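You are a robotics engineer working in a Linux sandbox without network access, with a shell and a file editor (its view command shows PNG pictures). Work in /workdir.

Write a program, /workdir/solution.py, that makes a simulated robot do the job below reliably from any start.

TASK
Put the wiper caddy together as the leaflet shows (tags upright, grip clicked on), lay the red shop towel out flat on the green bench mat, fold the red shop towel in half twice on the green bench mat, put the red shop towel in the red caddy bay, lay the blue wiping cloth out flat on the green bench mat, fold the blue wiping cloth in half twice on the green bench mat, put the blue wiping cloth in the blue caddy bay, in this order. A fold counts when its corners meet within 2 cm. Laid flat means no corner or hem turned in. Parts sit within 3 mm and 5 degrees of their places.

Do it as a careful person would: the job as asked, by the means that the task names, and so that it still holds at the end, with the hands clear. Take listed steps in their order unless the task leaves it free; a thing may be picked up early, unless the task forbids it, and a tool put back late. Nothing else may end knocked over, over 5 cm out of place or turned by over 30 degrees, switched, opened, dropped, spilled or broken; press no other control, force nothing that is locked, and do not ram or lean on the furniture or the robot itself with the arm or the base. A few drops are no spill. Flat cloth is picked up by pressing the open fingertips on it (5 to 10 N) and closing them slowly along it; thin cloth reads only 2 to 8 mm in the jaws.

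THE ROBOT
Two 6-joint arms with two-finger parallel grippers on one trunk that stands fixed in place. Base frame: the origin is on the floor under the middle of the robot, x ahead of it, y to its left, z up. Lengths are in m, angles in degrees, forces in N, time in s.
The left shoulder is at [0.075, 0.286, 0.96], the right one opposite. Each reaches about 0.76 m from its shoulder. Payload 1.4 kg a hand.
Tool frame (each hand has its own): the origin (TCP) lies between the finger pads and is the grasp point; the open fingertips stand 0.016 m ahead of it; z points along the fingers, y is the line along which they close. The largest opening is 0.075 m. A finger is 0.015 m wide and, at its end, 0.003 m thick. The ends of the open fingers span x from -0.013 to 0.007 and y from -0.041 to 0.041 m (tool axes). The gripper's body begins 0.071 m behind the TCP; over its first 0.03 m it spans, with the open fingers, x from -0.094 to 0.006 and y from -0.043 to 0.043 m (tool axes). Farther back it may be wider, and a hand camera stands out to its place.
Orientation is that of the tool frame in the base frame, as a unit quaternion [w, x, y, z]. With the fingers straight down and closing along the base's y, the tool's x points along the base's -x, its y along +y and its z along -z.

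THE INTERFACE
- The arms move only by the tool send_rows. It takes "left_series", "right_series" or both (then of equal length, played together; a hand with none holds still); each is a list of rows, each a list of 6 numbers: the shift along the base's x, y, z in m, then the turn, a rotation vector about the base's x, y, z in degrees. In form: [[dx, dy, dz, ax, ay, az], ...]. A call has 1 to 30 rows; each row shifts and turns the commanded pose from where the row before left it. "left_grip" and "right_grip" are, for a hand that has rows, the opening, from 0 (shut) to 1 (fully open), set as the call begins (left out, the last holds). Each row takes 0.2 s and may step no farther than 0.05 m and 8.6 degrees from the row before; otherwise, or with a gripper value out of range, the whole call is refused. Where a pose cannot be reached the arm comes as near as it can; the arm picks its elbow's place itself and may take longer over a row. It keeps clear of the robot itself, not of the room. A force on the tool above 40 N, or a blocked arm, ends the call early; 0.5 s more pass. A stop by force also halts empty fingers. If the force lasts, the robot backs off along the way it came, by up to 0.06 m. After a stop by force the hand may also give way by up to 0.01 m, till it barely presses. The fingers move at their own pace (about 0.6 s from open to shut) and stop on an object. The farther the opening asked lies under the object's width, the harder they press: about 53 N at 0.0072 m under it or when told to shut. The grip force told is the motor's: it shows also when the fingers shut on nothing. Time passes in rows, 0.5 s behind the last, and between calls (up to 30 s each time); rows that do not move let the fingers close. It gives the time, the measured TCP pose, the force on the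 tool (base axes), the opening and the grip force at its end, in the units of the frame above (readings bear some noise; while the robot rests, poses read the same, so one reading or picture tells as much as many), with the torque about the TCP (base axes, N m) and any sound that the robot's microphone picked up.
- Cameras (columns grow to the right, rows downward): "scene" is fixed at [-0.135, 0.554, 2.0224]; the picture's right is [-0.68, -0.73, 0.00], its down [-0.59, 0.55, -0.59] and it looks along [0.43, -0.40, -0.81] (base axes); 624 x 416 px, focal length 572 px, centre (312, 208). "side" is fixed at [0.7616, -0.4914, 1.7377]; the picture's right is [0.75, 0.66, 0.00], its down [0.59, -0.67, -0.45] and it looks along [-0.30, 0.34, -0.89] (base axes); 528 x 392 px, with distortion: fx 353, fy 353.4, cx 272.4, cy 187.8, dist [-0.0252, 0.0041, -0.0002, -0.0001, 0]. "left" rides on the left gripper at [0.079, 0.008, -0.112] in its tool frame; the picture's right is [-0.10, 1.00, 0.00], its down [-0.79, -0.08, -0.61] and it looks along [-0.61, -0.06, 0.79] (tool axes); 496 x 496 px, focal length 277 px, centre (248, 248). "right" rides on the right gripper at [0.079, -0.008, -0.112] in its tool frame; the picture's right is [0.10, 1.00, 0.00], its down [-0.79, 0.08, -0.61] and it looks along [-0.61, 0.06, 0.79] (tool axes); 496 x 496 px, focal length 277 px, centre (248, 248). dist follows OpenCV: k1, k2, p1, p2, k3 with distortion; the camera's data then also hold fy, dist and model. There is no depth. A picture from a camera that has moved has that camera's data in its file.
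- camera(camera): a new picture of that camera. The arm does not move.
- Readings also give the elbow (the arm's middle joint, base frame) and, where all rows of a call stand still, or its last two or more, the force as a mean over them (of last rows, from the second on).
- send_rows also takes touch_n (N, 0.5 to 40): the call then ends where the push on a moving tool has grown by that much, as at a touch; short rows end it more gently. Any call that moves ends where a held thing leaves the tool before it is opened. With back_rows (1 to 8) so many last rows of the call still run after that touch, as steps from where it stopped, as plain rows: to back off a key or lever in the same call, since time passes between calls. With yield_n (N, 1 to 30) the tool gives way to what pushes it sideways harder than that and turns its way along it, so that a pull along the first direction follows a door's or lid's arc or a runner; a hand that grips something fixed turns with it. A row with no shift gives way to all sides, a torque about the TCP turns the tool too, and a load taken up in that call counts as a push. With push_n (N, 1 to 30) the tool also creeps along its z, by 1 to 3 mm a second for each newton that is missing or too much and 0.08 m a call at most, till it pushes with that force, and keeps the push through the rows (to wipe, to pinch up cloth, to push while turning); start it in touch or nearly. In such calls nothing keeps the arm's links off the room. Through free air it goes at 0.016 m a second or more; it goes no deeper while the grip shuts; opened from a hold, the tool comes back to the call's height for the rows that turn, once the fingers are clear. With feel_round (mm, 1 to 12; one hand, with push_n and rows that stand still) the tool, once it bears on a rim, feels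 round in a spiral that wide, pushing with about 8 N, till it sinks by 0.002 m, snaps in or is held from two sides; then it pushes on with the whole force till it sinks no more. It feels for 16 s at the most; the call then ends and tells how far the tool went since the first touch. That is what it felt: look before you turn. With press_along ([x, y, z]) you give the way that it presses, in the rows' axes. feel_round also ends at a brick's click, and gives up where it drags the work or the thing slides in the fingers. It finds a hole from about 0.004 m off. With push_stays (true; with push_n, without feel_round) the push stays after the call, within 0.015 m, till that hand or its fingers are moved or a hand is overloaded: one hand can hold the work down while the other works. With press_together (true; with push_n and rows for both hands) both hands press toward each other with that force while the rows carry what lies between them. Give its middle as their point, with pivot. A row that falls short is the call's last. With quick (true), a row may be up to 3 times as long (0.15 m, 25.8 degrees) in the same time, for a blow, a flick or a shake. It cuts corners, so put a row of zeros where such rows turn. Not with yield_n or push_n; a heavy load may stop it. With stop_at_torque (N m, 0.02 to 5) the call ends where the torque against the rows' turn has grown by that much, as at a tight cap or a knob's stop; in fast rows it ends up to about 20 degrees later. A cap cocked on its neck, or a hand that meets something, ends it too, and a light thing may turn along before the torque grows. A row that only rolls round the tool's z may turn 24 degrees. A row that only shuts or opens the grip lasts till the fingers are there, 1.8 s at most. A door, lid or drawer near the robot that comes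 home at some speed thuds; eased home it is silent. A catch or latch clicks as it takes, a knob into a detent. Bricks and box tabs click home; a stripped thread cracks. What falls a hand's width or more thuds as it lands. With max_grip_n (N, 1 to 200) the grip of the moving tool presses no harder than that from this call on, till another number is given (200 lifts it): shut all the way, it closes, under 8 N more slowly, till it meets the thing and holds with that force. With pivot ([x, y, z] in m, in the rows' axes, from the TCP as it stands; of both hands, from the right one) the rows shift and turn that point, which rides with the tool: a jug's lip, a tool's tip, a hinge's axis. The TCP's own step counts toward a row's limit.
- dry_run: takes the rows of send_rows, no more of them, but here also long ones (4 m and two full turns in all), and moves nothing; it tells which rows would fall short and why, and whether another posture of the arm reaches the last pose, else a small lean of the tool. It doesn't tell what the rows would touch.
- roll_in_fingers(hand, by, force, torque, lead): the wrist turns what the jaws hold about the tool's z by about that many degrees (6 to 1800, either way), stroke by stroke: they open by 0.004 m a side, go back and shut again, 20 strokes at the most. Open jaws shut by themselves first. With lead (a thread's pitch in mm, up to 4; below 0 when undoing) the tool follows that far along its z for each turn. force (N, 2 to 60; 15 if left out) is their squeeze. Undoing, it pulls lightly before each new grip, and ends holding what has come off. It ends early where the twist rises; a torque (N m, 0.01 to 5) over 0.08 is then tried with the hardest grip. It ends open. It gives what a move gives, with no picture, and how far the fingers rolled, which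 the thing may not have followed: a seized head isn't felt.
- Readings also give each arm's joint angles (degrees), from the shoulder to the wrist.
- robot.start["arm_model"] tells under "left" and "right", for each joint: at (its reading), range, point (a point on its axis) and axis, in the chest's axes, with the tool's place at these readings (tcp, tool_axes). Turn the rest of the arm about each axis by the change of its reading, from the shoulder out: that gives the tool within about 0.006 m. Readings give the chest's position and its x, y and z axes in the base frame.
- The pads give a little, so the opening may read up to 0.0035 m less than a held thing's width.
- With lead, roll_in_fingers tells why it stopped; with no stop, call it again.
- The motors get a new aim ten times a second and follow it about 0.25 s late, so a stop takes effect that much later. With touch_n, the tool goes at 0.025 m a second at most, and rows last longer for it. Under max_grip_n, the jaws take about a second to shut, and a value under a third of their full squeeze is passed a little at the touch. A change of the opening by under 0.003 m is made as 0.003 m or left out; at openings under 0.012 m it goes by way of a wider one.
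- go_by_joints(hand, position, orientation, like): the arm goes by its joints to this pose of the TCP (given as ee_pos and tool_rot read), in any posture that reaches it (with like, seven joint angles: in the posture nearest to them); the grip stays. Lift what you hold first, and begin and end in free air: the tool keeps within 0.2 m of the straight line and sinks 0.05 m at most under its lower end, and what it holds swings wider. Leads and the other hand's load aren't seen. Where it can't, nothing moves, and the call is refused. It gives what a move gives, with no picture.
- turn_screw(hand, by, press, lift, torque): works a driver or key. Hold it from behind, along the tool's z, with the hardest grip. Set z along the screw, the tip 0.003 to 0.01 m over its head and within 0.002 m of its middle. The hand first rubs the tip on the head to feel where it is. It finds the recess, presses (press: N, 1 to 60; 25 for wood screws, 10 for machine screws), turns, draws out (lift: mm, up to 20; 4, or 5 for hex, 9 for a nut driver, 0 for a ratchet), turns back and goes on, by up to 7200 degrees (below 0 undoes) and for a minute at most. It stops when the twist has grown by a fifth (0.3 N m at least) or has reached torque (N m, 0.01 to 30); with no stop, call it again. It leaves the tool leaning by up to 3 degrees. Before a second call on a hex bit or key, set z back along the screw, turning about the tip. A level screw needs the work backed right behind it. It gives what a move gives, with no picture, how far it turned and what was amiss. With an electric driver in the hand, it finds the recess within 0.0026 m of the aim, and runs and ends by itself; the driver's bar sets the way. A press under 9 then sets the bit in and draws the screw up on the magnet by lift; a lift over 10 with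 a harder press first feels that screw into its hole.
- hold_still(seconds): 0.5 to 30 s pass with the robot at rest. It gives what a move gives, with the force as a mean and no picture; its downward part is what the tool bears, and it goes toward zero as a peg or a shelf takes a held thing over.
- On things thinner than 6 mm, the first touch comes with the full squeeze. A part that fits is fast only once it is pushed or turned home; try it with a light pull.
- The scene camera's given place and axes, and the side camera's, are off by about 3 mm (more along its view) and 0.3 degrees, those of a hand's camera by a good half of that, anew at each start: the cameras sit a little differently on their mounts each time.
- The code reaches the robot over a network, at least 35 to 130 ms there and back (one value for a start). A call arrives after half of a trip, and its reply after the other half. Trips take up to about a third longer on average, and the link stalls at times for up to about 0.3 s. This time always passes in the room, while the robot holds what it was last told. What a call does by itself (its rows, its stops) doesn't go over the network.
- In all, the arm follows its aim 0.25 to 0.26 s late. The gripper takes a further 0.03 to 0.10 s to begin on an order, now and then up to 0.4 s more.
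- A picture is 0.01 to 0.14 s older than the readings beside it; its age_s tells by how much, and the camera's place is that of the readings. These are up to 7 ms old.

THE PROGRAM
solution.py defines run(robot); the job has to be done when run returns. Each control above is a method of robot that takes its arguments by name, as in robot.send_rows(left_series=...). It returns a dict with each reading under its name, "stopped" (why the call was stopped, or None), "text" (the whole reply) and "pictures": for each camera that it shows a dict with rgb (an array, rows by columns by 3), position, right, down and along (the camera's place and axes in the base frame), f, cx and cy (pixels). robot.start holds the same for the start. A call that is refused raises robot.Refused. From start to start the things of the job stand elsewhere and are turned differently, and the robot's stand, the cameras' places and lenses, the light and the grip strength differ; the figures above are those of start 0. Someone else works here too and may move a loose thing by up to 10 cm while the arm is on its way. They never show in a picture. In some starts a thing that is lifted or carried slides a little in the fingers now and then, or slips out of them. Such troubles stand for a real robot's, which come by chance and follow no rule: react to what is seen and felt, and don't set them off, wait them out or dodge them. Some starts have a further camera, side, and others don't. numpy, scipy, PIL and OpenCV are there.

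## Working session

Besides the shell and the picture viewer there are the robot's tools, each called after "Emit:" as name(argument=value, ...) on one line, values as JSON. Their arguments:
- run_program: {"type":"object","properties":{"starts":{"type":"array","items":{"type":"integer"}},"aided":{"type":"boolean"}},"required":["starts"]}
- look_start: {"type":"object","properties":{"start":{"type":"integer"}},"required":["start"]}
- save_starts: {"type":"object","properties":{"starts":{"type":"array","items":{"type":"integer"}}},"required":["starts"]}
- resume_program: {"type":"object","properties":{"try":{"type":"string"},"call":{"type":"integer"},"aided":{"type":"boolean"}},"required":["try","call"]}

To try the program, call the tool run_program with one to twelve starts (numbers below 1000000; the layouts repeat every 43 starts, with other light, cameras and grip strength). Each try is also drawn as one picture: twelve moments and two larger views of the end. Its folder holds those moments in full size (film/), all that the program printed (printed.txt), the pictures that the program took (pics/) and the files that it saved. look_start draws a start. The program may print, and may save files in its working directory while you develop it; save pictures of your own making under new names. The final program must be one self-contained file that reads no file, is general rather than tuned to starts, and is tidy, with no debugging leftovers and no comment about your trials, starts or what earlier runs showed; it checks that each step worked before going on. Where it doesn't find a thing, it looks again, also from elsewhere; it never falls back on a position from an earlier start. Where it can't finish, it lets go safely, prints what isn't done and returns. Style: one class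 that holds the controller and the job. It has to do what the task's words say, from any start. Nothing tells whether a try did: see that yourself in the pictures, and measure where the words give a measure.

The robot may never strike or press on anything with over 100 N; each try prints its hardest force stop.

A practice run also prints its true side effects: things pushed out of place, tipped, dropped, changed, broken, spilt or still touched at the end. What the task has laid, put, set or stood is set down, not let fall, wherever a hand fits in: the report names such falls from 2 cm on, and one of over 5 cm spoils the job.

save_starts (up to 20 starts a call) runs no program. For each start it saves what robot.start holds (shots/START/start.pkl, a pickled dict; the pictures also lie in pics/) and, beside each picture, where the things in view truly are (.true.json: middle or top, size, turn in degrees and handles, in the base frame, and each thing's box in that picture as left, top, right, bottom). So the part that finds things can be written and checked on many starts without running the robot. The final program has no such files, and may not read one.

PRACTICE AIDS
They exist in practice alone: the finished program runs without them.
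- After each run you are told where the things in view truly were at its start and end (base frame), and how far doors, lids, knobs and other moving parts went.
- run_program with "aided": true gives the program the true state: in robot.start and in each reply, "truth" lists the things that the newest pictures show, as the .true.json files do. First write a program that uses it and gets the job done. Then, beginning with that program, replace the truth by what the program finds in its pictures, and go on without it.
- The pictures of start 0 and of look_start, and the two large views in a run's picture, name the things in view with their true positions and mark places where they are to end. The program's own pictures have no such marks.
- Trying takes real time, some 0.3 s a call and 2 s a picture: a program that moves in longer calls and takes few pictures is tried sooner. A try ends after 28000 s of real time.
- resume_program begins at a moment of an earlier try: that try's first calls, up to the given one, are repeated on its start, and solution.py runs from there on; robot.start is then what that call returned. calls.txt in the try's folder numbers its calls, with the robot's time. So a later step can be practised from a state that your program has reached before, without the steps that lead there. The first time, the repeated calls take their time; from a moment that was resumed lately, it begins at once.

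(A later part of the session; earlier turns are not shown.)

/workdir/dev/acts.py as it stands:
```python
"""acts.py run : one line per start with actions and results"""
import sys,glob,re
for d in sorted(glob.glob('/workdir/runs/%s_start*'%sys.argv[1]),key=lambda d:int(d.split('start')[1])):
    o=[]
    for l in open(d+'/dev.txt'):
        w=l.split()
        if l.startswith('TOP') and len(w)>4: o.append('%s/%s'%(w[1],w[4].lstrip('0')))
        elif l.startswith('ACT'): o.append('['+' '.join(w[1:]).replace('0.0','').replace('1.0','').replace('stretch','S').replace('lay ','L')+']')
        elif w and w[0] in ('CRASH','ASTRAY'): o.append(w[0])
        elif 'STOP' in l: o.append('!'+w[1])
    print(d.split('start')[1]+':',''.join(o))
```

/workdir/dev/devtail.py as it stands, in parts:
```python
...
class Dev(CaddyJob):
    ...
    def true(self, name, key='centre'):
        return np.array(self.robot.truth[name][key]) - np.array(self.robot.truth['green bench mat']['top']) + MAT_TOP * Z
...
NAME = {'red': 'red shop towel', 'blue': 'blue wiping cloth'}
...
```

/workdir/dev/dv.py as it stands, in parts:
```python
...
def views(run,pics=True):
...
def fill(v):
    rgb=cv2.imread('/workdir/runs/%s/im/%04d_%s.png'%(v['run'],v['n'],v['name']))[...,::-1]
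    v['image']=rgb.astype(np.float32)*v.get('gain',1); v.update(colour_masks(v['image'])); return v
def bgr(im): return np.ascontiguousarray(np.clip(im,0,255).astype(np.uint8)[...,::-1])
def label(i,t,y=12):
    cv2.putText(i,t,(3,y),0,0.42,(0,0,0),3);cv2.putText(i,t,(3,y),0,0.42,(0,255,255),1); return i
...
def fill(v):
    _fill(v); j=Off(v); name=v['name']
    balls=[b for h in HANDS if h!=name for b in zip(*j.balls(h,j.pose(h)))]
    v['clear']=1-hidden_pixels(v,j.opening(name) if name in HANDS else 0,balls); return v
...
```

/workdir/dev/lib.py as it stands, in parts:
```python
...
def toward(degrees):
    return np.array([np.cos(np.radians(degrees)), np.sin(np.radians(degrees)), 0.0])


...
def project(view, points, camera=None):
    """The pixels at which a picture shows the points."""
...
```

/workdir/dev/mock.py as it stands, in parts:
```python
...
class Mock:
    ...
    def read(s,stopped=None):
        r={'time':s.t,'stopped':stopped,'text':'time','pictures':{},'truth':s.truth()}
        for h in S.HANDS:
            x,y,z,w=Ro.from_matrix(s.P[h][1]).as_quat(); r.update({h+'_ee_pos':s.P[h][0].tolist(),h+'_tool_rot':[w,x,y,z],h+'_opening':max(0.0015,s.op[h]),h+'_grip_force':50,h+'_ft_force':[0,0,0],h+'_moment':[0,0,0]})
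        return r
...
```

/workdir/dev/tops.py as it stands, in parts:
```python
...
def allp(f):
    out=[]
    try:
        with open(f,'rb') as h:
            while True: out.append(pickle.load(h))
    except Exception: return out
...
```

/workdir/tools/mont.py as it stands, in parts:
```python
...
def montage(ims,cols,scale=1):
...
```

```bash
cd /workdir; for d in runs/056_start*; do echo -n "${d: -3} "; grep -h "^DONE\|^ERR\|CRASH" $d/dev.txt | awk '{printf "%s ", $NF}'; echo; done; python3 dev/acts.py 056 | sed 's/[0-9]*\/\([.1]\)/\1/g; s/ //g; s/\[//g; s/\]/:/g' | cut -c1-900
```

```text
305 108.0 183.1 220.1 267.2 
307 108.3 173.6 210.3 248.3 632.5 892.1 
308 110.8 176.1 213.5 253.0 566.7 
310 108.2 168.3 205.9 245.8 
311 102.0 212.4 357.4 396.9 
312 105.1 168.8 209.2 258.7 
313 101.4 169.3 206.1 244.3 
314 103.8 166.9 203.4 251.8 592.0 935.9 
315 116.6 181.4 218.8 259.4 467.5 933.8 
321 104.3 168.1 205.4 245.8 474.2 746.2 
323 135.4 199.1 237.6 278.8 851.7 1217.2 
324 107.7 170.2 207.2 246.0 1046.3 
305:red:..25L1:.31L-1:.59L1:.68C-1:.55L1:.54L-1:!follow.24L1:.27L-1:.37L1:.49L1:.48L-1:.75L1:.78L-1:!unpinch.79C1:.79C-1:.79S1:.9S-1:.95C1:.79C-1:.81S1:.9S-1:.98L1:!unpinch.79S-1:1.0S1:.99C-1:.78S1:1.0S-1:!slide.99C-1:.81S1:.98fold1:.5fold2:.26L-1:.59L1:.7L-1:!unpinch.73L1:.77L-1:!unpinch.82
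307:red:..3L-1:.42L1:.42L1:.58L-1:.7L1:.79S-1:.95S1:.94P-1:.95S-1:.98C-1:.82S1:.94S-1:.98fold1:.51fold2:.27stow:blue:..31L1:.6L-1:.83S1:!slide.88S-1:.89L1:.84C-1:.85S1:.92S-1:1.0fold1:.5fold2:.26stow:
308:red:..31L1:.57L-1:.73L1:.81S-1:.94S1:.96P1:.97C1:.8S-1:.99fold1:.52fold2:.26stow:blue:..31L-1:.41L1:.43L1:.75S-1:.97S1:.95P1:.98fold1:.53L1:!unpinch.56S-1:.59S1:.65L-1:.85S1:.97fold1:.51L1:!unpinch.53L-1:.5L-1:!unpinch.42L1:.56S-1:.63C1:.6S-1:.81S1:.85L-1:!unpinch.83S1:1.0fold1:.5fold2:.46L1:.46
310:red:..35L-1:.3L1:!pinch.28L1:.48L-1:.67L1:.82S-1:.98fold1:.5fold2:.29L1:.55L-1:.55L1:.61L-1:.78S1:.97S-1:.97C1:.81S-1:.97S1:.99C1:.8S-1:.98S1:1.0fold1:.51L1:.51L-1:.89S1:.92C-1:.78S1:.98S-1:.99C-1:.83S1:.9S-1:.99L1:.85C-1:.79S1:.99S-1:.98C-1:.8S1:.89S-1:.95P1:.96P-1:.96C1:.82
311:!flyred:..2L1:ASTRAY.37L-1:.51L1:.56L1:ASTRAY.41L1:ASTRAY.46L-1:!follow.32L-1:.36L-1:.42L1:!press!lift_off!survey.78S-1:!slide.97S1:.98P1:.98fold1:.5L1:ASTRAY.47L-1:.37L1:ASTRAY.63L1:ASTRAY.5L-1:.43L1:ASTRAY.65L1:ASTRAY.65L-1:.76L1:ASTRAY.83S-1:.94S1:.98C-1:.77S1:.89S-1:.95
312:ASTRAYred:..19L1:.23L1:.42L1:.47L-1:.74L1:.79S-1:.85S1:.91L-1:.84L1:.81C-1:.78S1:.87S-1:L1:.82C-1:.78S1:.96S-1:1.0S1:1.0fold1:.5L1:.51L-1:!pinch.47L1:.58S-1:.59C1:.67S-1:L-1:.87S1:.97S-1:.99fold1:.49fold2:.46L-1:.84S1:1.0fold1:.49fold2:.25L-1:.27L1:.26L1:.4L1:.46L-1:.46L1:!followhelddown:.37
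313:red:..27L1:.38L-1:!press.32L1:.79C-1:.62C1:.67L-1:.82C1:.78L1:.86L-1:.81C1:.81C-1:.73S1:.95S-1:.91L-1:.77C1:.79L1:.85L-1:.82C1:.78C-1:.73S1:.98S-1:.98C1:.78C-1:.76S1:.98S-1:!slide.96P-1:.97L1:.81C-1:.77S1:.97S-1:.97C-1:.76S1:.98S-1:.97P-1:.96C1:.82S-1:.95S1:1.0L1:.83C-1:.77S1:1.0S-1:!slide.97C-1:.78S1:.99S-1:.96P-1:.96C1:.8S-1:.96S1:.98L1:.83C-1:.76
314:red:..33L-1:.68L1:.67L-1:.8L1:.78L-1:.71S1:.96S-1:.94S-1:.96fold1:.5fold2:.26stow:blue:..36L1:.61L-1:.72L-1:!hover.72L-1:.61L1:.72S-1:.91L-1:.81S1:.97C-1:.84S1:.99fold1:.5fold2:.25stow:
315:red:..3L-1:.67L1:.83S-1:.98fold1:.52fold2:.27stow:blue:..19L-1:.18L1:!hover.18L-1:!hover.18L-1:!hover!survey.18L-1:.24L-1:.34L1:.43L1:.45L-1:.51L-1:!hover.51L-1:.49L1:.78L-1:.85S1:.99fold1:.49fold2:.25stow:
321:red:..28L-1:!let_go.26L1:.48L-1:.83S1:.98fold1:.51fold2:.27stow:blue:..31L1:.53L-1:.81S1:.98S-1:.98P1:.99C-1:.83S1:.99fold1:.53fold2:.25stow:
323:red:..25L-1:.61L1:.76C-1:.85S1:1.0fold1:.5L1:!unpinch.52L-1:.48L-1:.82S1:.98fold1:.5fold2:.27L-1:.51L1:ASTRAY.76L-1:!unpinch.83S1:.98fold1:.51fold2:.26stow:blue:..25L-1:.38L-1:!unpinch.4L1:.38L-1:.34L1:.45L-1:.72L-1:!unpinch.74S1:.98fold1:.49fold2:.28stow:
324:red:..27L-1:.34L1:.44L-1:.74L1:.83S-1:.95S1:.97fold1:.53L1:.48L-1:.45L1:.48L-1:.7S1:.95S-1:.98fold1:.5L1:.5L-1:!pinch.5L1:.51L-1:!unpinch.44L1:.4L-1:!hover.4L1:.43L1:.61L-1:.79L1:.8S-1:.97fold1:.51fold2:.25stow:blue:..36L-1:.41L1:.6L-1:.7
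```

```bash
cd /workdir; cat > dev/f3.py <<'E'
import sys,glob,re,numpy as np
np.set_printoptions(linewidth=200)
for run in sys.argv[1:]:
  for d in sorted(glob.glob('/workdir/runs/%s_start*'%run),key=lambda d:int(d.split('start')[1])):
    L=open(d+'/dev.txt').read().split('\n'); act=None; prev=None; top=None; extra=''
    for i,l in enumerate(L):
        w=l.split()
        if l.startswith('ACT') and w[1] not in('miss','lost'): act=w[1]; extra=''; prev=top
        if l.startswith('ACT') and w[1] in('miss','lost'): extra+=w[1]
        if l.startswith('PINCHH'): extra+=' H%.1f/%d'%(float(w[1])*1000,l.split('[')[1].count('1'))
        if l.startswith('PINCHS'): extra+=' S%.1f'%(float(w[1])*1000)
        if l.startswith('TOP'): top=(w[1],l[l.index('[['):l.index(' t=')].replace(' ','') if '[[' in l else l)
        if l.startswith('HANG') and w[1] in('top','bay') and act in('fold1','fold2','stow'):
            c=np.array(eval(l[l.index('[['):l.index(']]')+2])); D=np.sort(np.linalg.norm(c[:,None]-c[None],axis=2)[np.triu_indices(4,1)]).round().astype(int)
            nxt=next((x.split()[1] for x in L[i:] if x.startswith('ACT')),'-')
            if act=='fold1':
                c=c[np.argsort(c[:,1])]; print(d[-3:],top[0],'F1',D[:2],'R',c[1]-c[0],'L',c[3]-c[2],top[1],extra,'->',nxt,' from',prev[1])
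            else: print(d[-3:],top[0],'   F2' if act=='fold2' else '      BAY',D[-2:],top[1] if act=='fold2' else '',extra,'->',nxt)
            act=None
E
python3 dev/f3.py 056
```

```text
305 531 F1 [18 20] R [-17  10  -4] L [-2 17  6] [[140,282,132,271],[5,8,10,1],8]  -> fold2  from [[3,6,-3,-3],[6,5,-2,0],[7,7,2,5]]
305 576    F2 [36 40] [[137,150,136,135],[15,7,9,11],11]  H3.5/2 S2.0 -> lay
307 337 F1 [3 4] R [ 2  2 -2] L [1 4 0] [[136,274,138,276],[1,2,6,2],4]  -> fold2  from [[2,1,0,4],[1,0,2,7],[5,4,5,5]]
307 379    F2 [12 13] [[145,138,133,131],[2,6,4,0],4]  H3.3/0 S3.0 -> stow
307 379       BAY [16 16]   -> blue
307 512 F1 [ 5 13] R [-4  5 11] L [2 5 1] [[138,280,136,273],[1,5,5,0],4]  -> fold2  from [[2,0,-3,0],[5,-8,2,-1],[4,4,2,6]]
307 546    F2 [18 21] [[129,138,135,133],[3,5,6,2],6]  H4.2/0 S1.8 -> stow
307 546       BAY [16 17]   -> -
308 296 F1 [10 13] R [ 2  0 10] L [-12   4  -4] [[133,273,138,276],[2,4,6,2],5]  -> fold2  from [[3,0,1,0],[2,0,3,5],[5,4,5,6]]
308 338    F2 [ 9 10] [[135,139,134,133],[2,3,5,0],5]  H5.7/0 S3.1 -> stow
308 338       BAY [15 16]   -> blue
308 467 F1 [10 32] R [-3 10  1] L [29 13  0] [[154,279,133,276],[2,9,4,0],7]  -> lay  from [[2,0,0,0],[9,-3,-1,0],[3,2,4,5]]
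308 534 F1 [23 27] R [-16  16   1] L [18 20  0] [[134,296,138,273],[3,19,16,8],15]  -> lay  from [[1,-1,0,1],[1,2,0,10],[8,4,4,7]]
308 665 F1 [2 7] R [ 0  2 -1] L [-1  4 -6] [[139,278,138,274],[4,4,3,2],3]  -> fold2  from [[-1,0,0,-1],[-4,-1,-2,-3],[4,2,3,2]]
308 721    F2 [226 230] [[136,234,138,273],[12,1,2,17],13]  H2.3/6 -> lay
310 293 F1 [4 8] R [-1  1 -8] L [3 2 0] [[135,272,135,277],[1,4,4,1],4]  -> fold2  from [[3,0,-2,1],[1,1,0,5],[7,8,3,6]]
310 336    F2 [121 123] [[184,143,126,139],[15,14,2,4],12]  H8.5/0 S2.0 -> lay
310 490 F1 [13 19] R [ 3 13  2] L [-1 19 -2] [[134,280,136,273],[0,20,2,0],14]  -> lay  from [[3,-2,3,0],[3,1,3,-1],[3,5,5,7]]
311 479 F1 [14 30] R [13  0 -6] L [30  5  0] [[153,271,131,270],[1,11,6,1],8]  -> lay  from [[2,-3,1,-1],[7,6,-1,2],[4,3,5,8]]
312 369 F1 [13 26] R [-12  18  14] L [ 2 13  0] [[141,288,134,269],[2,6,14,6],12]  -> lay  from [[-1,-1,-3,-3],[-1,-3,2,-2],[3,3,2,2]]
312 464 F1 [2 3] R [ 0  2 -1] L [ 1  3 -1] [[135,275,136,273],[1,4,5,0],6]  -> fold2  from [[-1,0,0,3],[1,-2,0,3],[4,2,6,5]]
312 499    F2 [242 244] [[128,244,133,267],[5,0,1,5],8]  H2.5/0 -> lay
312 532 F1 [2 4] R [-2  4  0] L [ 0  1 -2] [[140,274,137,273],[3,5,5,2],4]  -> fold2  from [[0,0,-2,2],[3,1,5,2],[4,3,5,5]]
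312 571    F2 [19 26] [[156,151,131,122],[7,15,4,1],10]  H3.7/1 S2.5 -> lay
314 308 F1 [2 6] R [ 1  1 -2] L [5 3 0] [[139,276,138,267],[0,6,6,1],4]  -> fold2  from [[0,-2,0,0],[0,-1,-4,6],[2,6,4,5]]
314 350    F2 [10 12] [[141,134,136,128],[3,4,6,4],4]  H3.2/0 S2.0 -> stow
314 350       BAY [12 12]   -> blue
314 507 F1 [5 7] R [3 0 4] L [2 7 0] [[136,275,138,273],[0,3,3,1],3]  -> fold2  from [[-1,1,0,1],[-1,7,-2,4],[7,7,4,6]]
314 549    F2 [13 14] [[137,132,133,127],[1,7,4,0],7]  H3.6/0 S4.8 -> stow
314 549       BAY [19 21]   -> -
315 239 F1 [2 4] R [0 1 2] L [-1  2  3] [[137,277,134,275],[1,3,3,1],5]  -> fold2  from [[-1,-1,0,1],[0,-1,1,2],[3,3,4,3]]
315 282    F2 [ 9 11] [[140,134,135,131],[5,3,4,1],5]  H2.9/0 S3.0 -> stow
315 282       BAY [10 12]   -> blue
315 506 F1 [ 7 20] R [13 15 -5] L [ 4  6 -1] [[138,278,137,274],[1,4,4,3],3]  -> fold2  from [[0,1,-1,4],[-2,2,6,2],[6,4,6,5]]
315 548    F2 [22 29] [[146,140,129,125],[9,5,10,6],7]  H2.9/0 S1.8 -> stow
315 548       BAY [24 26]   -> -
321 247 F1 [ 4 13] R [ 2  4 12] L [4 1 1] [[138,270,138,275],[1,4,3,2],3]  -> fold2  from [[1,0,3,1],[7,5,2,0],[3,6,6,4]]
321 289    F2 [10 16] [[134,138,135,131],[1,3,7,1],5]  H3.2/0 S3.2 -> stow
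321 289       BAY [12 16]   -> blue
321 416 F1 [2 8] R [ 1  1 -2] L [-6  6  0] [[137,275,139,277],[1,4,7,2],5]  -> fold2  from [[0,6,0,3],[6,8,2,0],[8,7,4,4]]
321 455    F2 [19 24] [[141,141,141,131],[5,5,12,5],8]  H3.6/0 S2.6 -> stow
321 455       BAY [21 25]   -> -
323 263 F1 [ 3 26] R [2 2 2] L [-4 12 23] [[137,274,138,271],[2,13,6,0],10]  -> lay  from [[5,2,0,2],[6,4,0,1],[6,6,3,7]]
323 331 F1 [11 21] R [2 9 6] L [-3 16 13] [[134,278,139,274],[2,7,6,1],6]  -> fold2  from [[2,-2,1,-1],[2,4,-3,2],[5,3,6,4]]
323 373    F2 [13 17] [[151,135,135,132],[12,4,4,1],8]  H2.6/0 S3.8 -> lay
323 442 F1 [5 9] R [2 4 2] L [5 4 6] [[138,275,137,274],[1,6,4,1],4]  -> fold2  from [[0,1,-1,-1],[9,6,1,3],[3,6,4,6]]
323 485    F2 [25 25] [[141,145,148,130],[4,11,6,8],9]  H3.5/0 S3.2 -> stow
323 485       BAY [16 19]   -> blue
323 648 F1 [ 6 33] R [-4  4  1] L [-31   5  -9] [[135,260,141,273],[3,5,6,2],8]  -> fold2  from [[0,0,-1,3],[1,1,4,1],[3,5,4,4]]
323 690    F2 [26 38] [[139,143,147,139],[7,7,7,9],8]  H2.9/0 S3.2 -> stow
323 690       BAY [37 37]   -> -
324 273 F1 [14 33] R [-4 12 -6] L [28 18  0] [[147,285,139,276],[2,16,9,3],12]  -> lay  from [[-1,4,1,-1],[7,8,5,-1],[8,8,3,3]]
324 368 F1 [13 14] R [ -1   5 -12] L [10 10  0] [[137,285,140,274],[2,11,9,3],8]  -> lay  from [[1,-1,1,-1],[3,-2,2,7],[2,5,5,9]]
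324 543 F1 [19 25] R [ -3   0 -19] L [ 14   8 -19] [[132,274,137,276],[1,13,7,3],11]  -> fold2  from [[2,0,4,1],[9,4,5,10],[5,3,8,8]]
324 574    F2 [24 30] [[126,144,135,129],[4,8,11,9],8]  H5.6/0 S1.7 -> stow
324 574       BAY [19 25]   -> blue
```

```bash
cd /workdir; cat > dev/f4.py <<'E'
import sys,glob,re,numpy as np
np.set_printoptions(linewidth=200)
def cases(runs):
  for run in runs:
    for d in sorted(glob.glob('/workdir/runs/%s_start*'%run),key=lambda d:int(d.split('start')[1])):
      L=open(d+'/dev.txt').read().split('\n'); act=None; last=None; case=None
      for i,l in enumerate(L):
        w=l.split()
        if l.startswith('ACT') and w[1] not in('miss','lost'):
            act=w[1]
            if act=='fold1':
                if case: yield case
                c=last[1]; o=np.argsort(c[:,1]); r=o[:2][np.argsort(c[o[:2],0])]; lf=o[2:][np.argsort(c[o[2:],0])]
                order=[r[0],r[1],lf[1],lf[0]]   # R-top(near), R-bottom(far), L-bottom, L-top
                case={'d':d,'flat':c[order],'nflat':last[0],'fflat':last[2]}
        if l.startswith('TOP'): n=int(w[1]); f=eval(l[l.index('[['):l.index(' t=')]) if '[[' in l else None; area=float(w[3])
        if l.startswith('HANG'):
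            c=np.array(eval(l[l.index('[['):l.index(']]')+2]))
            if w[1]=='top': last=(n,c,f)
            if case and act in('fold1','fold2','stow'):
                k=act if w[1]=='top' else w[1]; case[k]=c[order]; case['n'+k]=n; case['f'+k]=f; case['a'+k]=area
                if w[1] in('top','bay'): act=None
      if case: yield case
def spread(c): return int(round(np.linalg.norm(c[:,None]-c[None],axis=2).max()))
def rel(c): return ' '.join('%3d,%3d,%2d'%tuple(p) for p in (c-np.r_[np.median(c,0)[:2],0]).round())
if __name__=='__main__':
  for c in cases(sys.argv[1:]):
    if 'fold2' in c and spread(c['fold2'])<60:
        s=c['fold1']; print(c['d'][-3:],c['nfold2'],'F1 top-bot R %3d,%3d,%3d L %3d,%3d,%3d'%(*(s[0]-s[1]),*(s[3]-s[2])),'| F2',spread(c['fold2']),'\t',rel(c['fold2']),'| bay %d\t'%spread(c['bay'])+rel(c['bay']) if 'bay' in c else '')
E
python3 dev/f4.py 055 056
```

```text
258 323 F1 top-bot R -11, -2, -4 L  -5,  6,  7 | F2 17 	   2, -8, 3  -1,  6, 6  -5,  0,16   1,  0,14 | bay 16	 -2, -2, 5   1,  8, 8   3,  2,20  -1, -2,19
259 213 F1 top-bot R -17, 15,  0 L   2, 14,  0 | F2 15 	   2, -8, 3  -6,  4, 5  -2,  1,12   4, -1,12 
260 285 F1 top-bot R -12,  8,  0 L   1,  6,  7 | F2 27 	   8,-20, 3   8,  2, 3  -8,  2, 6 -12, -2,11 | bay 42	  1, -6, 7  12,  6, 5  -1,  6,14 -23,-14,13
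261 411 F1 top-bot R   2,  0,  2 L  -2, -6, -1 | F2 20 	   8, -1, 3   2,  3, 3  -6,  1,10  -2,-16, 9 | bay 18	  2, -4, 5  -2,  6, 5  -2,  4,14   6,-10,11
266 172 F1 top-bot R   1, -2,  2 L  -2, -3,  0 | F2 13 	   6, -2, 3   3,  2, 5  -3,  2, 8  -6, -3, 8 | bay 14	  1, -3, 5   4,  4, 8  -1,  3,13  -7, -4, 9
274 332 F1 top-bot R   3,  7,  2 L   2,  3,  0 | F2 33 	  23,-17, 4   2,  1, 3  -4,  2, 6  -2, -1, 9 | bay 25	 14,-14, 6   0,  2, 5  -2,  4,10   0, -2,16
275 240 F1 top-bot R   3, -2,  3 L   1, -3,  1 | F2 16 	   8, -3, 3  -2,  4, 5  -6,  3, 9   2, -3,10 | bay 11	  1, -5, 5  -1,  3, 8  -3,  3,12   1, -3,12
277 217 F1 top-bot R   1, -1,  2 L   4,  1,  3 | F2 10 	   0, -2, 3   4,  4, 3  -4,  2, 8   0, -2, 9 | bay 21	-11, -2, 5  10,  2, 6  -1,  2,12   1, -2,14
277 384 F1 top-bot R  -1,  0,  4 L   0,  1,  2 | F2 9 	   4, -2, 3   1,  2, 5  -1,  2, 9  -1, -2,11 | bay 11	 -3, -5, 8   1,  2, 5   0,  2,14   0, -2,15
283 215 F1 top-bot R   0,  1,  2 L -21,  5,  4 | F2 32 	  -6,-18, 3   8, 12, 4   6,  0,13 -21,  0, 5 | bay 26	 -3, -2, 5   3, 10,12  14, -8,21 -10,  2,15
285 278 F1 top-bot R  -1,  1,  5 L   4,-12,  7 | F2 18 	  12, -2, 3   1,  2, 3  -6,  2, 3  -1,-10,13 | bay 19	  3, -2, 5  -1,  2, 6  -2,  2, 7   1,-12,18
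285 485 F1 top-bot R  -2, -2,  1 L -20,  0,  0 | F2 32 	   5, -8, 5   9,  8, 3  -5,  8, 3 -17,-10, 3 
305 576 F1 top-bot R  17,-10,  4 L   2,-17, -6 | F2 40 	   1,  9, 8   1,  4,10  -1, -4,20  -5,-31, 8 
307 379 F1 top-bot R  -2, -2,  2 L  -1, -4,  0 | F2 13 	  -6, -4, 3   4,  0, 4  -4,  6,10   4,  0,11 | bay 16	 -6, -5, 5   6,  3, 5  -6,  2,15   6, -2,15
307 546 F1 top-bot R  -4,  5, 11 L   2,  5,  1 | F2 21 	  11, -4, 3  -9,  4, 3  -2, -2,16   2,  2,13 | bay 17	  6, -8, 5  -8,  2, 5  -2,  0,16   2,  0,14
308 338 F1 top-bot R   2,  0, 10 L -12,  4, -4 | F2 10 	   0, -6, 3   2,  0, 5   0,  2, 9  -4,  0, 9 | bay 16	-10, -8, 5   0,  2, 8   0,  1,14   0, -1,15
312 571 F1 top-bot R   2, -4,  0 L   0, -1,  2 | F2 26 	  -2, -3, 4  14,  3, 3   2,  5, 3 -10,-10, 3 
314 350 F1 top-bot R  -1, -1,  2 L  -5, -3,  0 | F2 12 	   1, -4, 3   2,  1, 4  -6,  4, 9  -1, -1,10 | bay 12	 -4, -6, 5   0,  0, 9   0,  4,12   2,  0,13
314 549 F1 top-bot R   3,  0,  4 L  -2, -7,  0 | F2 14 	   2, -2, 3  -2, -4,15  -2,  8,13   6,  2,14 | bay 21	-10,-10, 5   0,  4,10   0,  4,12  10, -4,12
315 282 F1 top-bot R   0,  1,  2 L  -1,  2,  3 | F2 11 	   4, -4, 3   4,  0, 4  -4,  0, 7  -4,  0,10 | bay 12	  2, -5, 5   2,  1, 9  -2,  1,12  -4, -1,14
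315 548 F1 top-bot R -13,-15,  5 L  -4, -6,  1 | F2 29 	   4, -6, 3  12,  8, 7  -4,  6, 3  -4,-16, 8 | bay 26	 -2, -4, 6  14,  4,20   2, 12,21  -2,-12,14
321 289 F1 top-bot R   2,  4, 12 L   4,  1,  1 | F2 16 	   5, -6, 3  -2,  0, 3  -8,  2, 8   2,  0, 9 | bay 16	 -2, -8, 5   2,  0, 6  -2,  1,11  10,  0,12
321 455 F1 top-bot R  -1, -1,  2 L   6, -6,  0 | F2 24 	   1, -7, 5  12,  7, 3  -2,  7,10  -1,-12, 9 | bay 25	 -8, -8,10  10, 10, 5  -1,  8,14   1, -8,10
323 373 F1 top-bot R   2,  9,  6 L  -3, 16, 13 | F2 17 	  10,  0, 3   4,  4, 7  -4,  0, 4  -4,  0,14 
323 485 F1 top-bot R   2,  4,  2 L   5,  4,  6 | F2 25 	   9, -6, 3   5,  6, 6  -5,  6, 3 -15, -8,11 | bay 19	  2, -6, 5   4,  6,12  -2,  6,11 -10, -6,17
323 690 F1 top-bot R   4, -4, -1 L -31,  5, -9 | F2 38 	  -4,-17, 3  -2, -5, 3   2,  5,13   8, 18, 9 | bay 37	 -8,-23, 8   2,-10, 5  -2, 14, 9   8, 10,12
324 574 F1 top-bot R   3,  0, 19 L -14, -8, 19 | F2 30 	   1,-18, 3  -1,  6, 8   5,  8,20  -1, -6,23 | bay 25	 -4, -2, 5   0,  8,17   8,  2,26   0,-10,22
```

```bash
cd /workdir; for s in 305 310 313 307; do grep "^TOP" runs/056_start$s/dev.txt | awk -v s=$s '$5>=0.955{printf "%s %s %s %s ", s,$2,$4,$5; for(i=6;i<NF;i++) printf "%s",$i; print ""}'; done; cat dev/sel.py
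```

```text
305 446 0.0744 0.98 [[4,9,-2,0],[8,-3,5,6],[6,12,4,4]]
305 467 0.0753 1.0 [[0,8,-3,0],[8,-2,-3,0],[5,9,3,3]]
305 474 0.0756 0.99 [[1,7,-2,-1],[6,2,-4,0],[6,7,3,3]]
305 492 0.0746 1.0 [[1,7,-3,-1],[9,5,0,0],[5,10,2,3]]
305 500 0.0754 0.99 [[2,8,-1,0],[8,-2,-5,4],[5,11,3,3]]
305 519 0.0744 0.98 [[3,6,-3,-3],[6,5,-2,0],[7,7,2,5]]
310 281 0.0742 0.98 [[3,0,-2,1],[1,1,0,5],[7,8,3,6]]
310 410 0.0725 0.97 [[16,-2,6,2],[7,22,16,27],[20,14,19,8]]
310 418 0.0729 0.97 [[13,0,1,1],[3,15,5,28],[21,5,15,4]]
310 439 0.0743 0.97 [[10,-2,7,1],[10,1,10,14],[7,9,9,15]]
310 448 0.0749 0.99 [[7,-1,3,0],[6,4,4,2],[5,5,8,9]]
310 469 0.0748 0.98 [[6,-2,6,3],[5,1,10,8],[5,9,6,10]]
310 478 0.0759 1.0 [[3,-2,3,0],[3,1,3,-1],[3,5,5,7]]
310 546 0.0748 0.98 [[-2,14,0,1],[16,4,1,2],[4,17,6,2]]
310 556 0.0753 0.99 [[-2,10,1,1],[7,3,0,5],[6,11,6,3]]
310 584 0.0743 0.99 [[-1,9,0,1],[6,2,-1,10],[6,9,8,5]]
310 618 0.0749 0.99 [[-1,12,1,1],[14,4,-2,1],[5,13,5,4]]
310 628 0.0754 0.98 [[-1,11,0,0],[11,2,-2,4],[6,13,4,2]]
310 662 0.0719 0.96 [[-2,10,-2,-1],[9,4,12,-2],[7,11,4,2]]
310 670 0.0735 0.96 [[-2,9,-1,1],[14,5,-2,1],[6,11,5,3]]
313 436 0.0732 0.98 [[18,1,12,1],[31,7,28,-1],[4,22,4,24]]
313 444 0.0740 0.98 [[13,-1,12,1],[16,3,17,6],[9,14,6,12]]
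313 471 0.0742 0.98 [[5,-1,15,3],[14,5,24,2],[5,22,5,9]]
313 479 0.0731 0.96 [[4,-1,13,3],[6,5,22,2],[6,16,5,6]]
313 486 0.0735 0.97 [[5,-1,15,1],[7,8,17,3],[6,18,6,6]]
313 514 0.0738 0.97 [[4,0,17,1],[12,5,27,2],[6,23,4,5]]
313 522 0.0735 0.97 [[4,-2,14,0],[4,3,22,0],[4,16,4,5]]
313 537 0.0743 0.98 [[2,-2,16,0],[11,3,22,2],[5,23,5,4]]
313 545 0.0730 0.97 [[3,-1,14,0],[5,4,19,1],[6,17,5,3]]
313 552 0.0728 0.96 [[2,-1,16,1],[9,6,21,0],[5,21,5,4]]
313 579 0.0749 1.0 [[0,-2,16,0],[6,0,22,-2],[2,21,4,4]]
313 610 0.0744 1.0 [[-1,-1,16,-1],[9,4,23,-1],[3,23,3,3]]
313 618 0.0730 0.97 [[0,-2,12,0],[4,8,21,-2],[4,13,5,3]]
313 637 0.0744 0.99 [[0,-1,16,0],[9,5,21,-1],[4,21,5,2]]
313 645 0.0732 0.96 [[1,-1,14,1],[5,2,23,-1],[4,17,4,4]]
313 652 0.0732 0.96 [[1,-1,15,0],[6,4,20,-1],[4,18,4,4]]
313 669 0.0724 0.96 [[0,-1,16,0],[29,0,23,2],[4,24,4,7]]
313 676 0.0755 0.98 [[-1,0,17,-1],[5,20,1,-2],[3,7,20,3]]
307 297 0.0736 0.98 [[2,7,0,2],[-2,8,-2,15],[11,3,6,5]]
307 325 0.0741 0.98 [[2,1,0,4],[1,0,2,7],[5,4,5,5]]
307 500 0.0761 1.0 [[2,0,-3,0],[5,-8,2,-1],[4,4,2,6]]
"""sel.py step cols run:start:n,n ... : chosen rectified surveys"""
from tops import *
ims=[]
for a in sys.argv[3:]:
    r,s,ns=a.split(':'); run='%s_start%s'%(r,s); V=views(run,False); C=dict(allp('/workdir/runs/%s/cloths.pkl'%run)); P=dict(allp('/workdir/runs/%s/plans.pkl'%run))
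    want=[]
    for q in ns.split(','):
        lo,hi=(q.split('-')*2)[:2]; want+=[n for n in C if int(lo)<=n<=int(hi)]
    for n in want:
        c=C[n]; m=c['middle'] if c['area']<0.03 else np.zeros(2); h=0.1 if c['area']<0.03 else 0.18
        im,px=topview([V[k] for k in c['ns']],m-h,m+h-1e-6,float(sys.argv[1])*h/0.18); nm=NAME[c['colour']]; im=np.clip(im*1.2,0,255).astype(np.uint8)
        if nm in V[n]['truth']:
            for p in true(V[n],nm,'own_corners'): cv2.circle(im,px(p),2,(0,255,255) if p[2]>0.0045 else (0,0,0),-1)
        for h,pose in P.get(n,{}).items(): cv2.line(im,px(carried(pose,[0,0.016,0.016])),px(carried(pose,[0,-0.016,0.016])),(0,255,0),1)
        ims.append(label(im,'%s/%d %.2f'%(s,n,V[n]['truth'].get(nm,{}).get('lies_open',0))))
cv2.imwrite('/workdir/v/a.png',montage(ims,int(sys.argv[2])))
```

```bash
cd /workdir/dev; python3 sel.py 0.001 4 056:305:467,500 056:310:556,618 056:313:579,610,625,603
```

```text
(no output)
```

View /workdir/v/a.png

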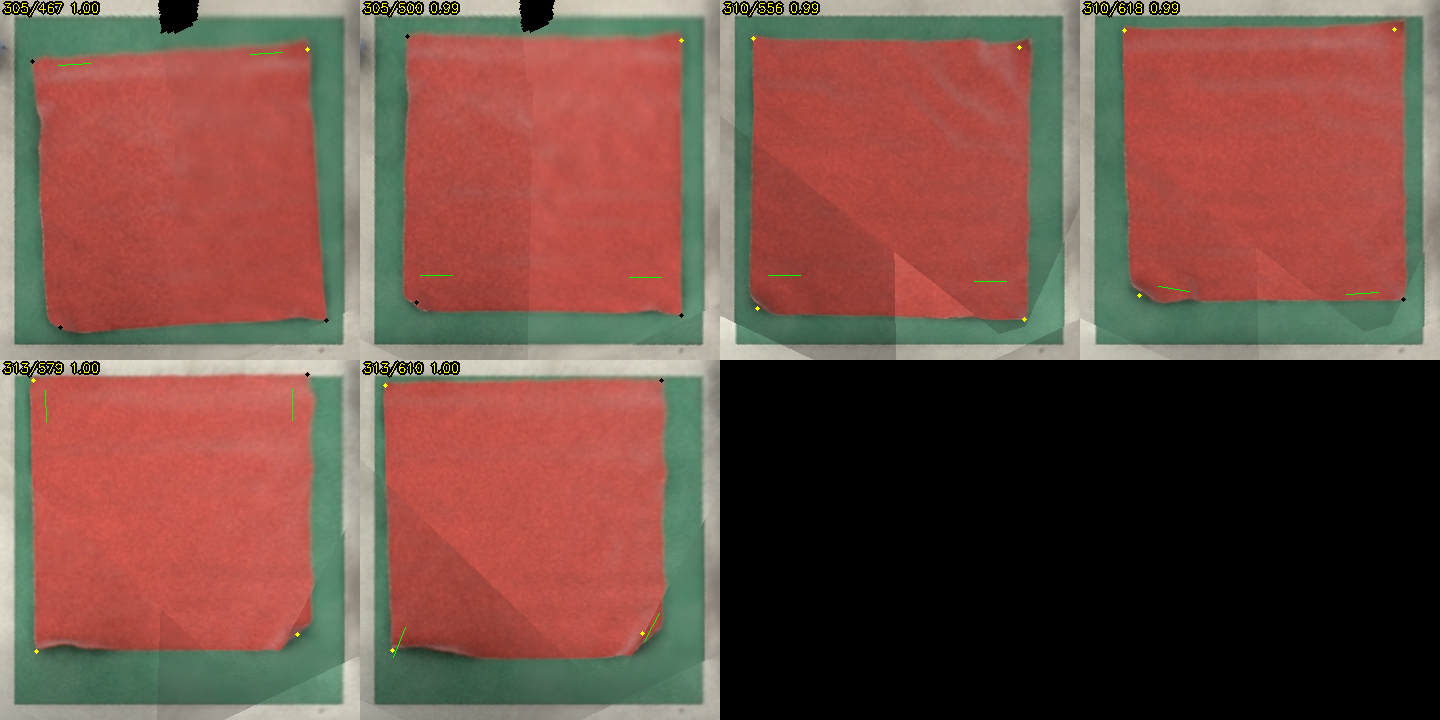

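```bash
cd /workdir/dev; cat > cz.py <<'E'
"""cz.py cols size half run:start:n:k ... : raw crops round corner k (FL,NL,NR,FR) of a survey, from both hands"""
from tops import *
ims=[]; S=int(sys.argv[2]); H=int(sys.argv[3])
for a in sys.argv[4:]:
    r,s,ns,k=a.split(':'); run='%s_start%s'%(r,s); V=views(run,False); C=dict(allp('/workdir/runs/%s/cloths.pkl'%run))
    want=[]
    for q in ns.split(','):
        lo,hi=(q.split('-')*2)[:2]; want+=[n for n in C if int(lo)<=n<=int(hi)]
    for n in want:
        c=C[n]; P=true(V[n],NAME[c['colour']],'own_corners'); p=P[np.argmax(P@toward(45+90*int(k[0])))]
        for m in [c['ns'][int(i)] for i in (k[1:] or '01')]:
            v=fill(V[m]); u=project(v,p); im=cv2.resize(cv2.getRectSubPix(bgr(v['image']*1.2),(2*H,2*H),tuple(map(float,u))),(S,S),interpolation=cv2.INTER_CUBIC)
            cv2.circle(im,(S//2,S//2),2,(0,255,255),-1); ims.append(label(im,'%s/%d %s z%.0f'%(s,n,v['name'][0],p[2]*1000)))
cv2.imwrite('/workdir/v/a.png',montage(ims,int(sys.argv[1])))
E
python3 cz.py 6 220 40 056:305:467,500:1 056:310:556,618:1 056:313:579,610:2
```

```text
(no output)
```

View /workdir/v/a.png

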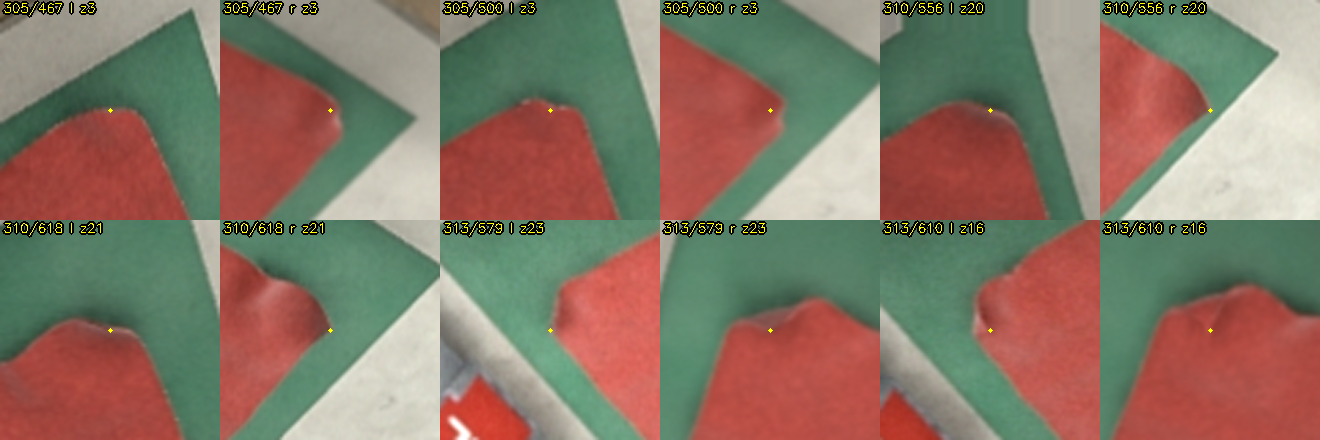

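```bash
cd /workdir; cat > dev/f5.py <<'E'
import sys,glob,re,numpy as np
# corner heights (by own identity) after each action
for a in sys.argv[1:]:
    r,s=a.split(':'); L=open('/workdir/runs/%s_start%s/dev.txt'%(r,s)).read().split('\n'); act=''; o=[]
    for l in L:
        w=l.split()
        if l.startswith('ACT'): act+=w[1][0].upper()+(w[2] if len(w)>2 else w[1][-1])
        if l.startswith('NOWIPE'): act+='n'
        if l.startswith('TOP'): op=float(w[4]) if w[4]!='None' else 0
        if l.startswith('HANG top'):
            c=np.array(eval(l[l.index('[['):l.index(']]')+2]))
            if op>0.7:
                k=[np.argmax(c[:,:2]@d) for d in ((1,1),(-1,1),(-1,-1),(1,-1))]
                o.append('%s(%s)'%(act,','.join(str(z) for z in c[k,2])))
            else: o.append(act)
            act=''
    print(s,' '.join(o))
E
python3 dev/f5.py 056:305 056:310 056:313 056:324 056:308 056:321 055:279
```

```text
305 Rd  L1n L-1n L1n C-1 L1 L-1 L1n L-1n L1n L1n L-1n(3,1,3,14) L1n(3,3,7,7) L-1(3,3,6,22) C1(3,3,10,22) C-1(3,3,4,22) S1(3,3,7,19) S-1(3,3,3,19) C1(3,3,8,18) C-1(3,3,8,18) S1(3,3,6,16) S-1(3,3,4,13) L1(3,3,5,18) S-1(3,3,4,14) S1(3,3,4,12) C-1(3,3,9,12) S1(3,3,8,12) S-1(3,3,4,12) C-1(3,3,3,12) S1(3,3,5,10) F1 F2 L-1n L1n L-1(8,3,3,14) L1n(20,3,6,5) L-1(7,1,3,13)
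310 Rd  L-1n L1 L1n L-1n L1(1,3,8,4) S-1(3,3,4,3) F1 F2 L1n L-1 L1 L-1n(3,3,3,5) S1(3,4,7,4) S-1(3,3,3,4) C1(3,3,3,6) S-1(3,3,3,6) S1(3,3,3,6) C1(3,3,3,5) S-1(3,3,3,5) S1(3,3,3,5) F1 L1 L-1(10,18,3,16) S1(6,19,6,17) C-1(7,19,11,17) S1(6,20,7,17) S-1(7,20,6,16) C-1(6,19,5,17) S1(7,19,4,16) S-1(8,19,4,16) L1(8,19,3,16) C-1(6,19,3,17) S1(7,21,3,16) S-1(7,20,3,17) C-1(7,18,4,16) S1(7,20,3,12) S-1(7,19,4,12) P1(7,19,4,14) P-1(7,19,6,15) C1(6,19,7,14)
313 Rd  L1n L-1 L1(29,11,26,22) C-1 C1 L-1(3,7,24,5) C1(3,13,16,5) L1(3,6,16,1) L-1(3,3,25,3) C1(3,15,26,3) C-1(3,3,17,3) S1(3,7,27,3) S-1(7,3,26,1) L-1n(7,3,5,3) C1(4,12,13,3) L1(5,12,18,3) L-1(4,3,15,3) C1(7,12,26,3) C-1(9,3,3,3) S1(3,14,22,3) S-1(9,13,21,3) C1(7,12,22,3) C-1(10,15,22,3) S1(8,15,23,3) S-1(8,11,23,3) P-1(8,12,22,3) L1n(4,11,22,3) C-1(10,16,22,5) S1(10,16,22,3) S-1(10,11,22,4) C-1(10,15,21,4) S1(10,15,22,4) S-1(10,12,22,4) P-1(10,11,23,4) C1(9,10,22,3) S-1(10,11,22,4) S1(9,11,23,4) L1(9,12,22,3) C-1(9,15,17,4) S1(9,15,16,4) S-1(9,10,16,4) C-1(9,15,18,4) S1(9,15,17,4) S-1(9,11,17,4) P-1(9,11,20,4) C1(9,11,19,3) S-1(9,3,19,3) S1(9,14,19,3) L1(9,15,20,4) C-1(10,17,16,4)
324 Rd  L-1n L1n L-1(8,5,8,17) L1(4,4,15,3) S-1(9,3,9,16) S1(6,3,9,8) F1 L1 L-1n L1 L-1 S1(3,3,11,11) S-1(3,3,10,13) F1 L1 L-1 L1n L-1 L1n L-1 L1n L1n L-1n(3,3,13,11) L1(5,9,15,3) S-1(3,12,15,13) F1 F2 SwBe  L-1n L1n L-1n
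308 Rd  L1n L-1(3,5,3,7) L1(12,3,13,6) S-1(3,3,10,4) S1(4,3,10,4) P1(3,3,10,4) C1(3,3,10,4) S-1(3,3,10,5) F1 F2 SwBe  L-1 L1 L1(4,3,3,3) S-1(3,3,3,4) S1(3,3,3,7) P1(3,3,3,7) F1 L1 S-1 S1 L-1(7,3,3,3) S1(6,3,3,3) F1 L1 L-1 L-1 L1n S-1 C1 S-1(14,9,3,4) S1(7,9,1,5) L-1(8,7,3,3) S1(8,7,3,4) F1 F2 L1
321 Rd  L-1n L1n L-1(3,3,13,3) S1(3,8,12,3) F1 F2 SwBe  L1n L-1n(3,15,2,3) S1(3,10,3,3) S-1(3,3,3,3) P1(3,3,3,3) C-1(3,3,3,3) S1(3,3,3,3) F1 F2
279 Be  L1n L-1n L1n L-1n L-1 L1 L-1n L1(10,5,20,3) C-1(11,4,15,3) S1(10,4,15,3) S-1(8,5,13,3) F1 F2 L-1(5,3,3,3) S1(7,6,20,3) C-1(7,3,14,3) S1(7,4,18,3) S-1(7,3,19,3) C-1(8,3,17,3) S1(8,3,19,3) S-1(8,3,16,3) F1 F2 L-1(3,3,7,3) S1(3,1,15,4) S-1(3,3,16,3) P1(9,3,16,3) S1(9,3,15,3) P-1(9,3,15,3) F1 F2 L-1(8,3,8,3)
```

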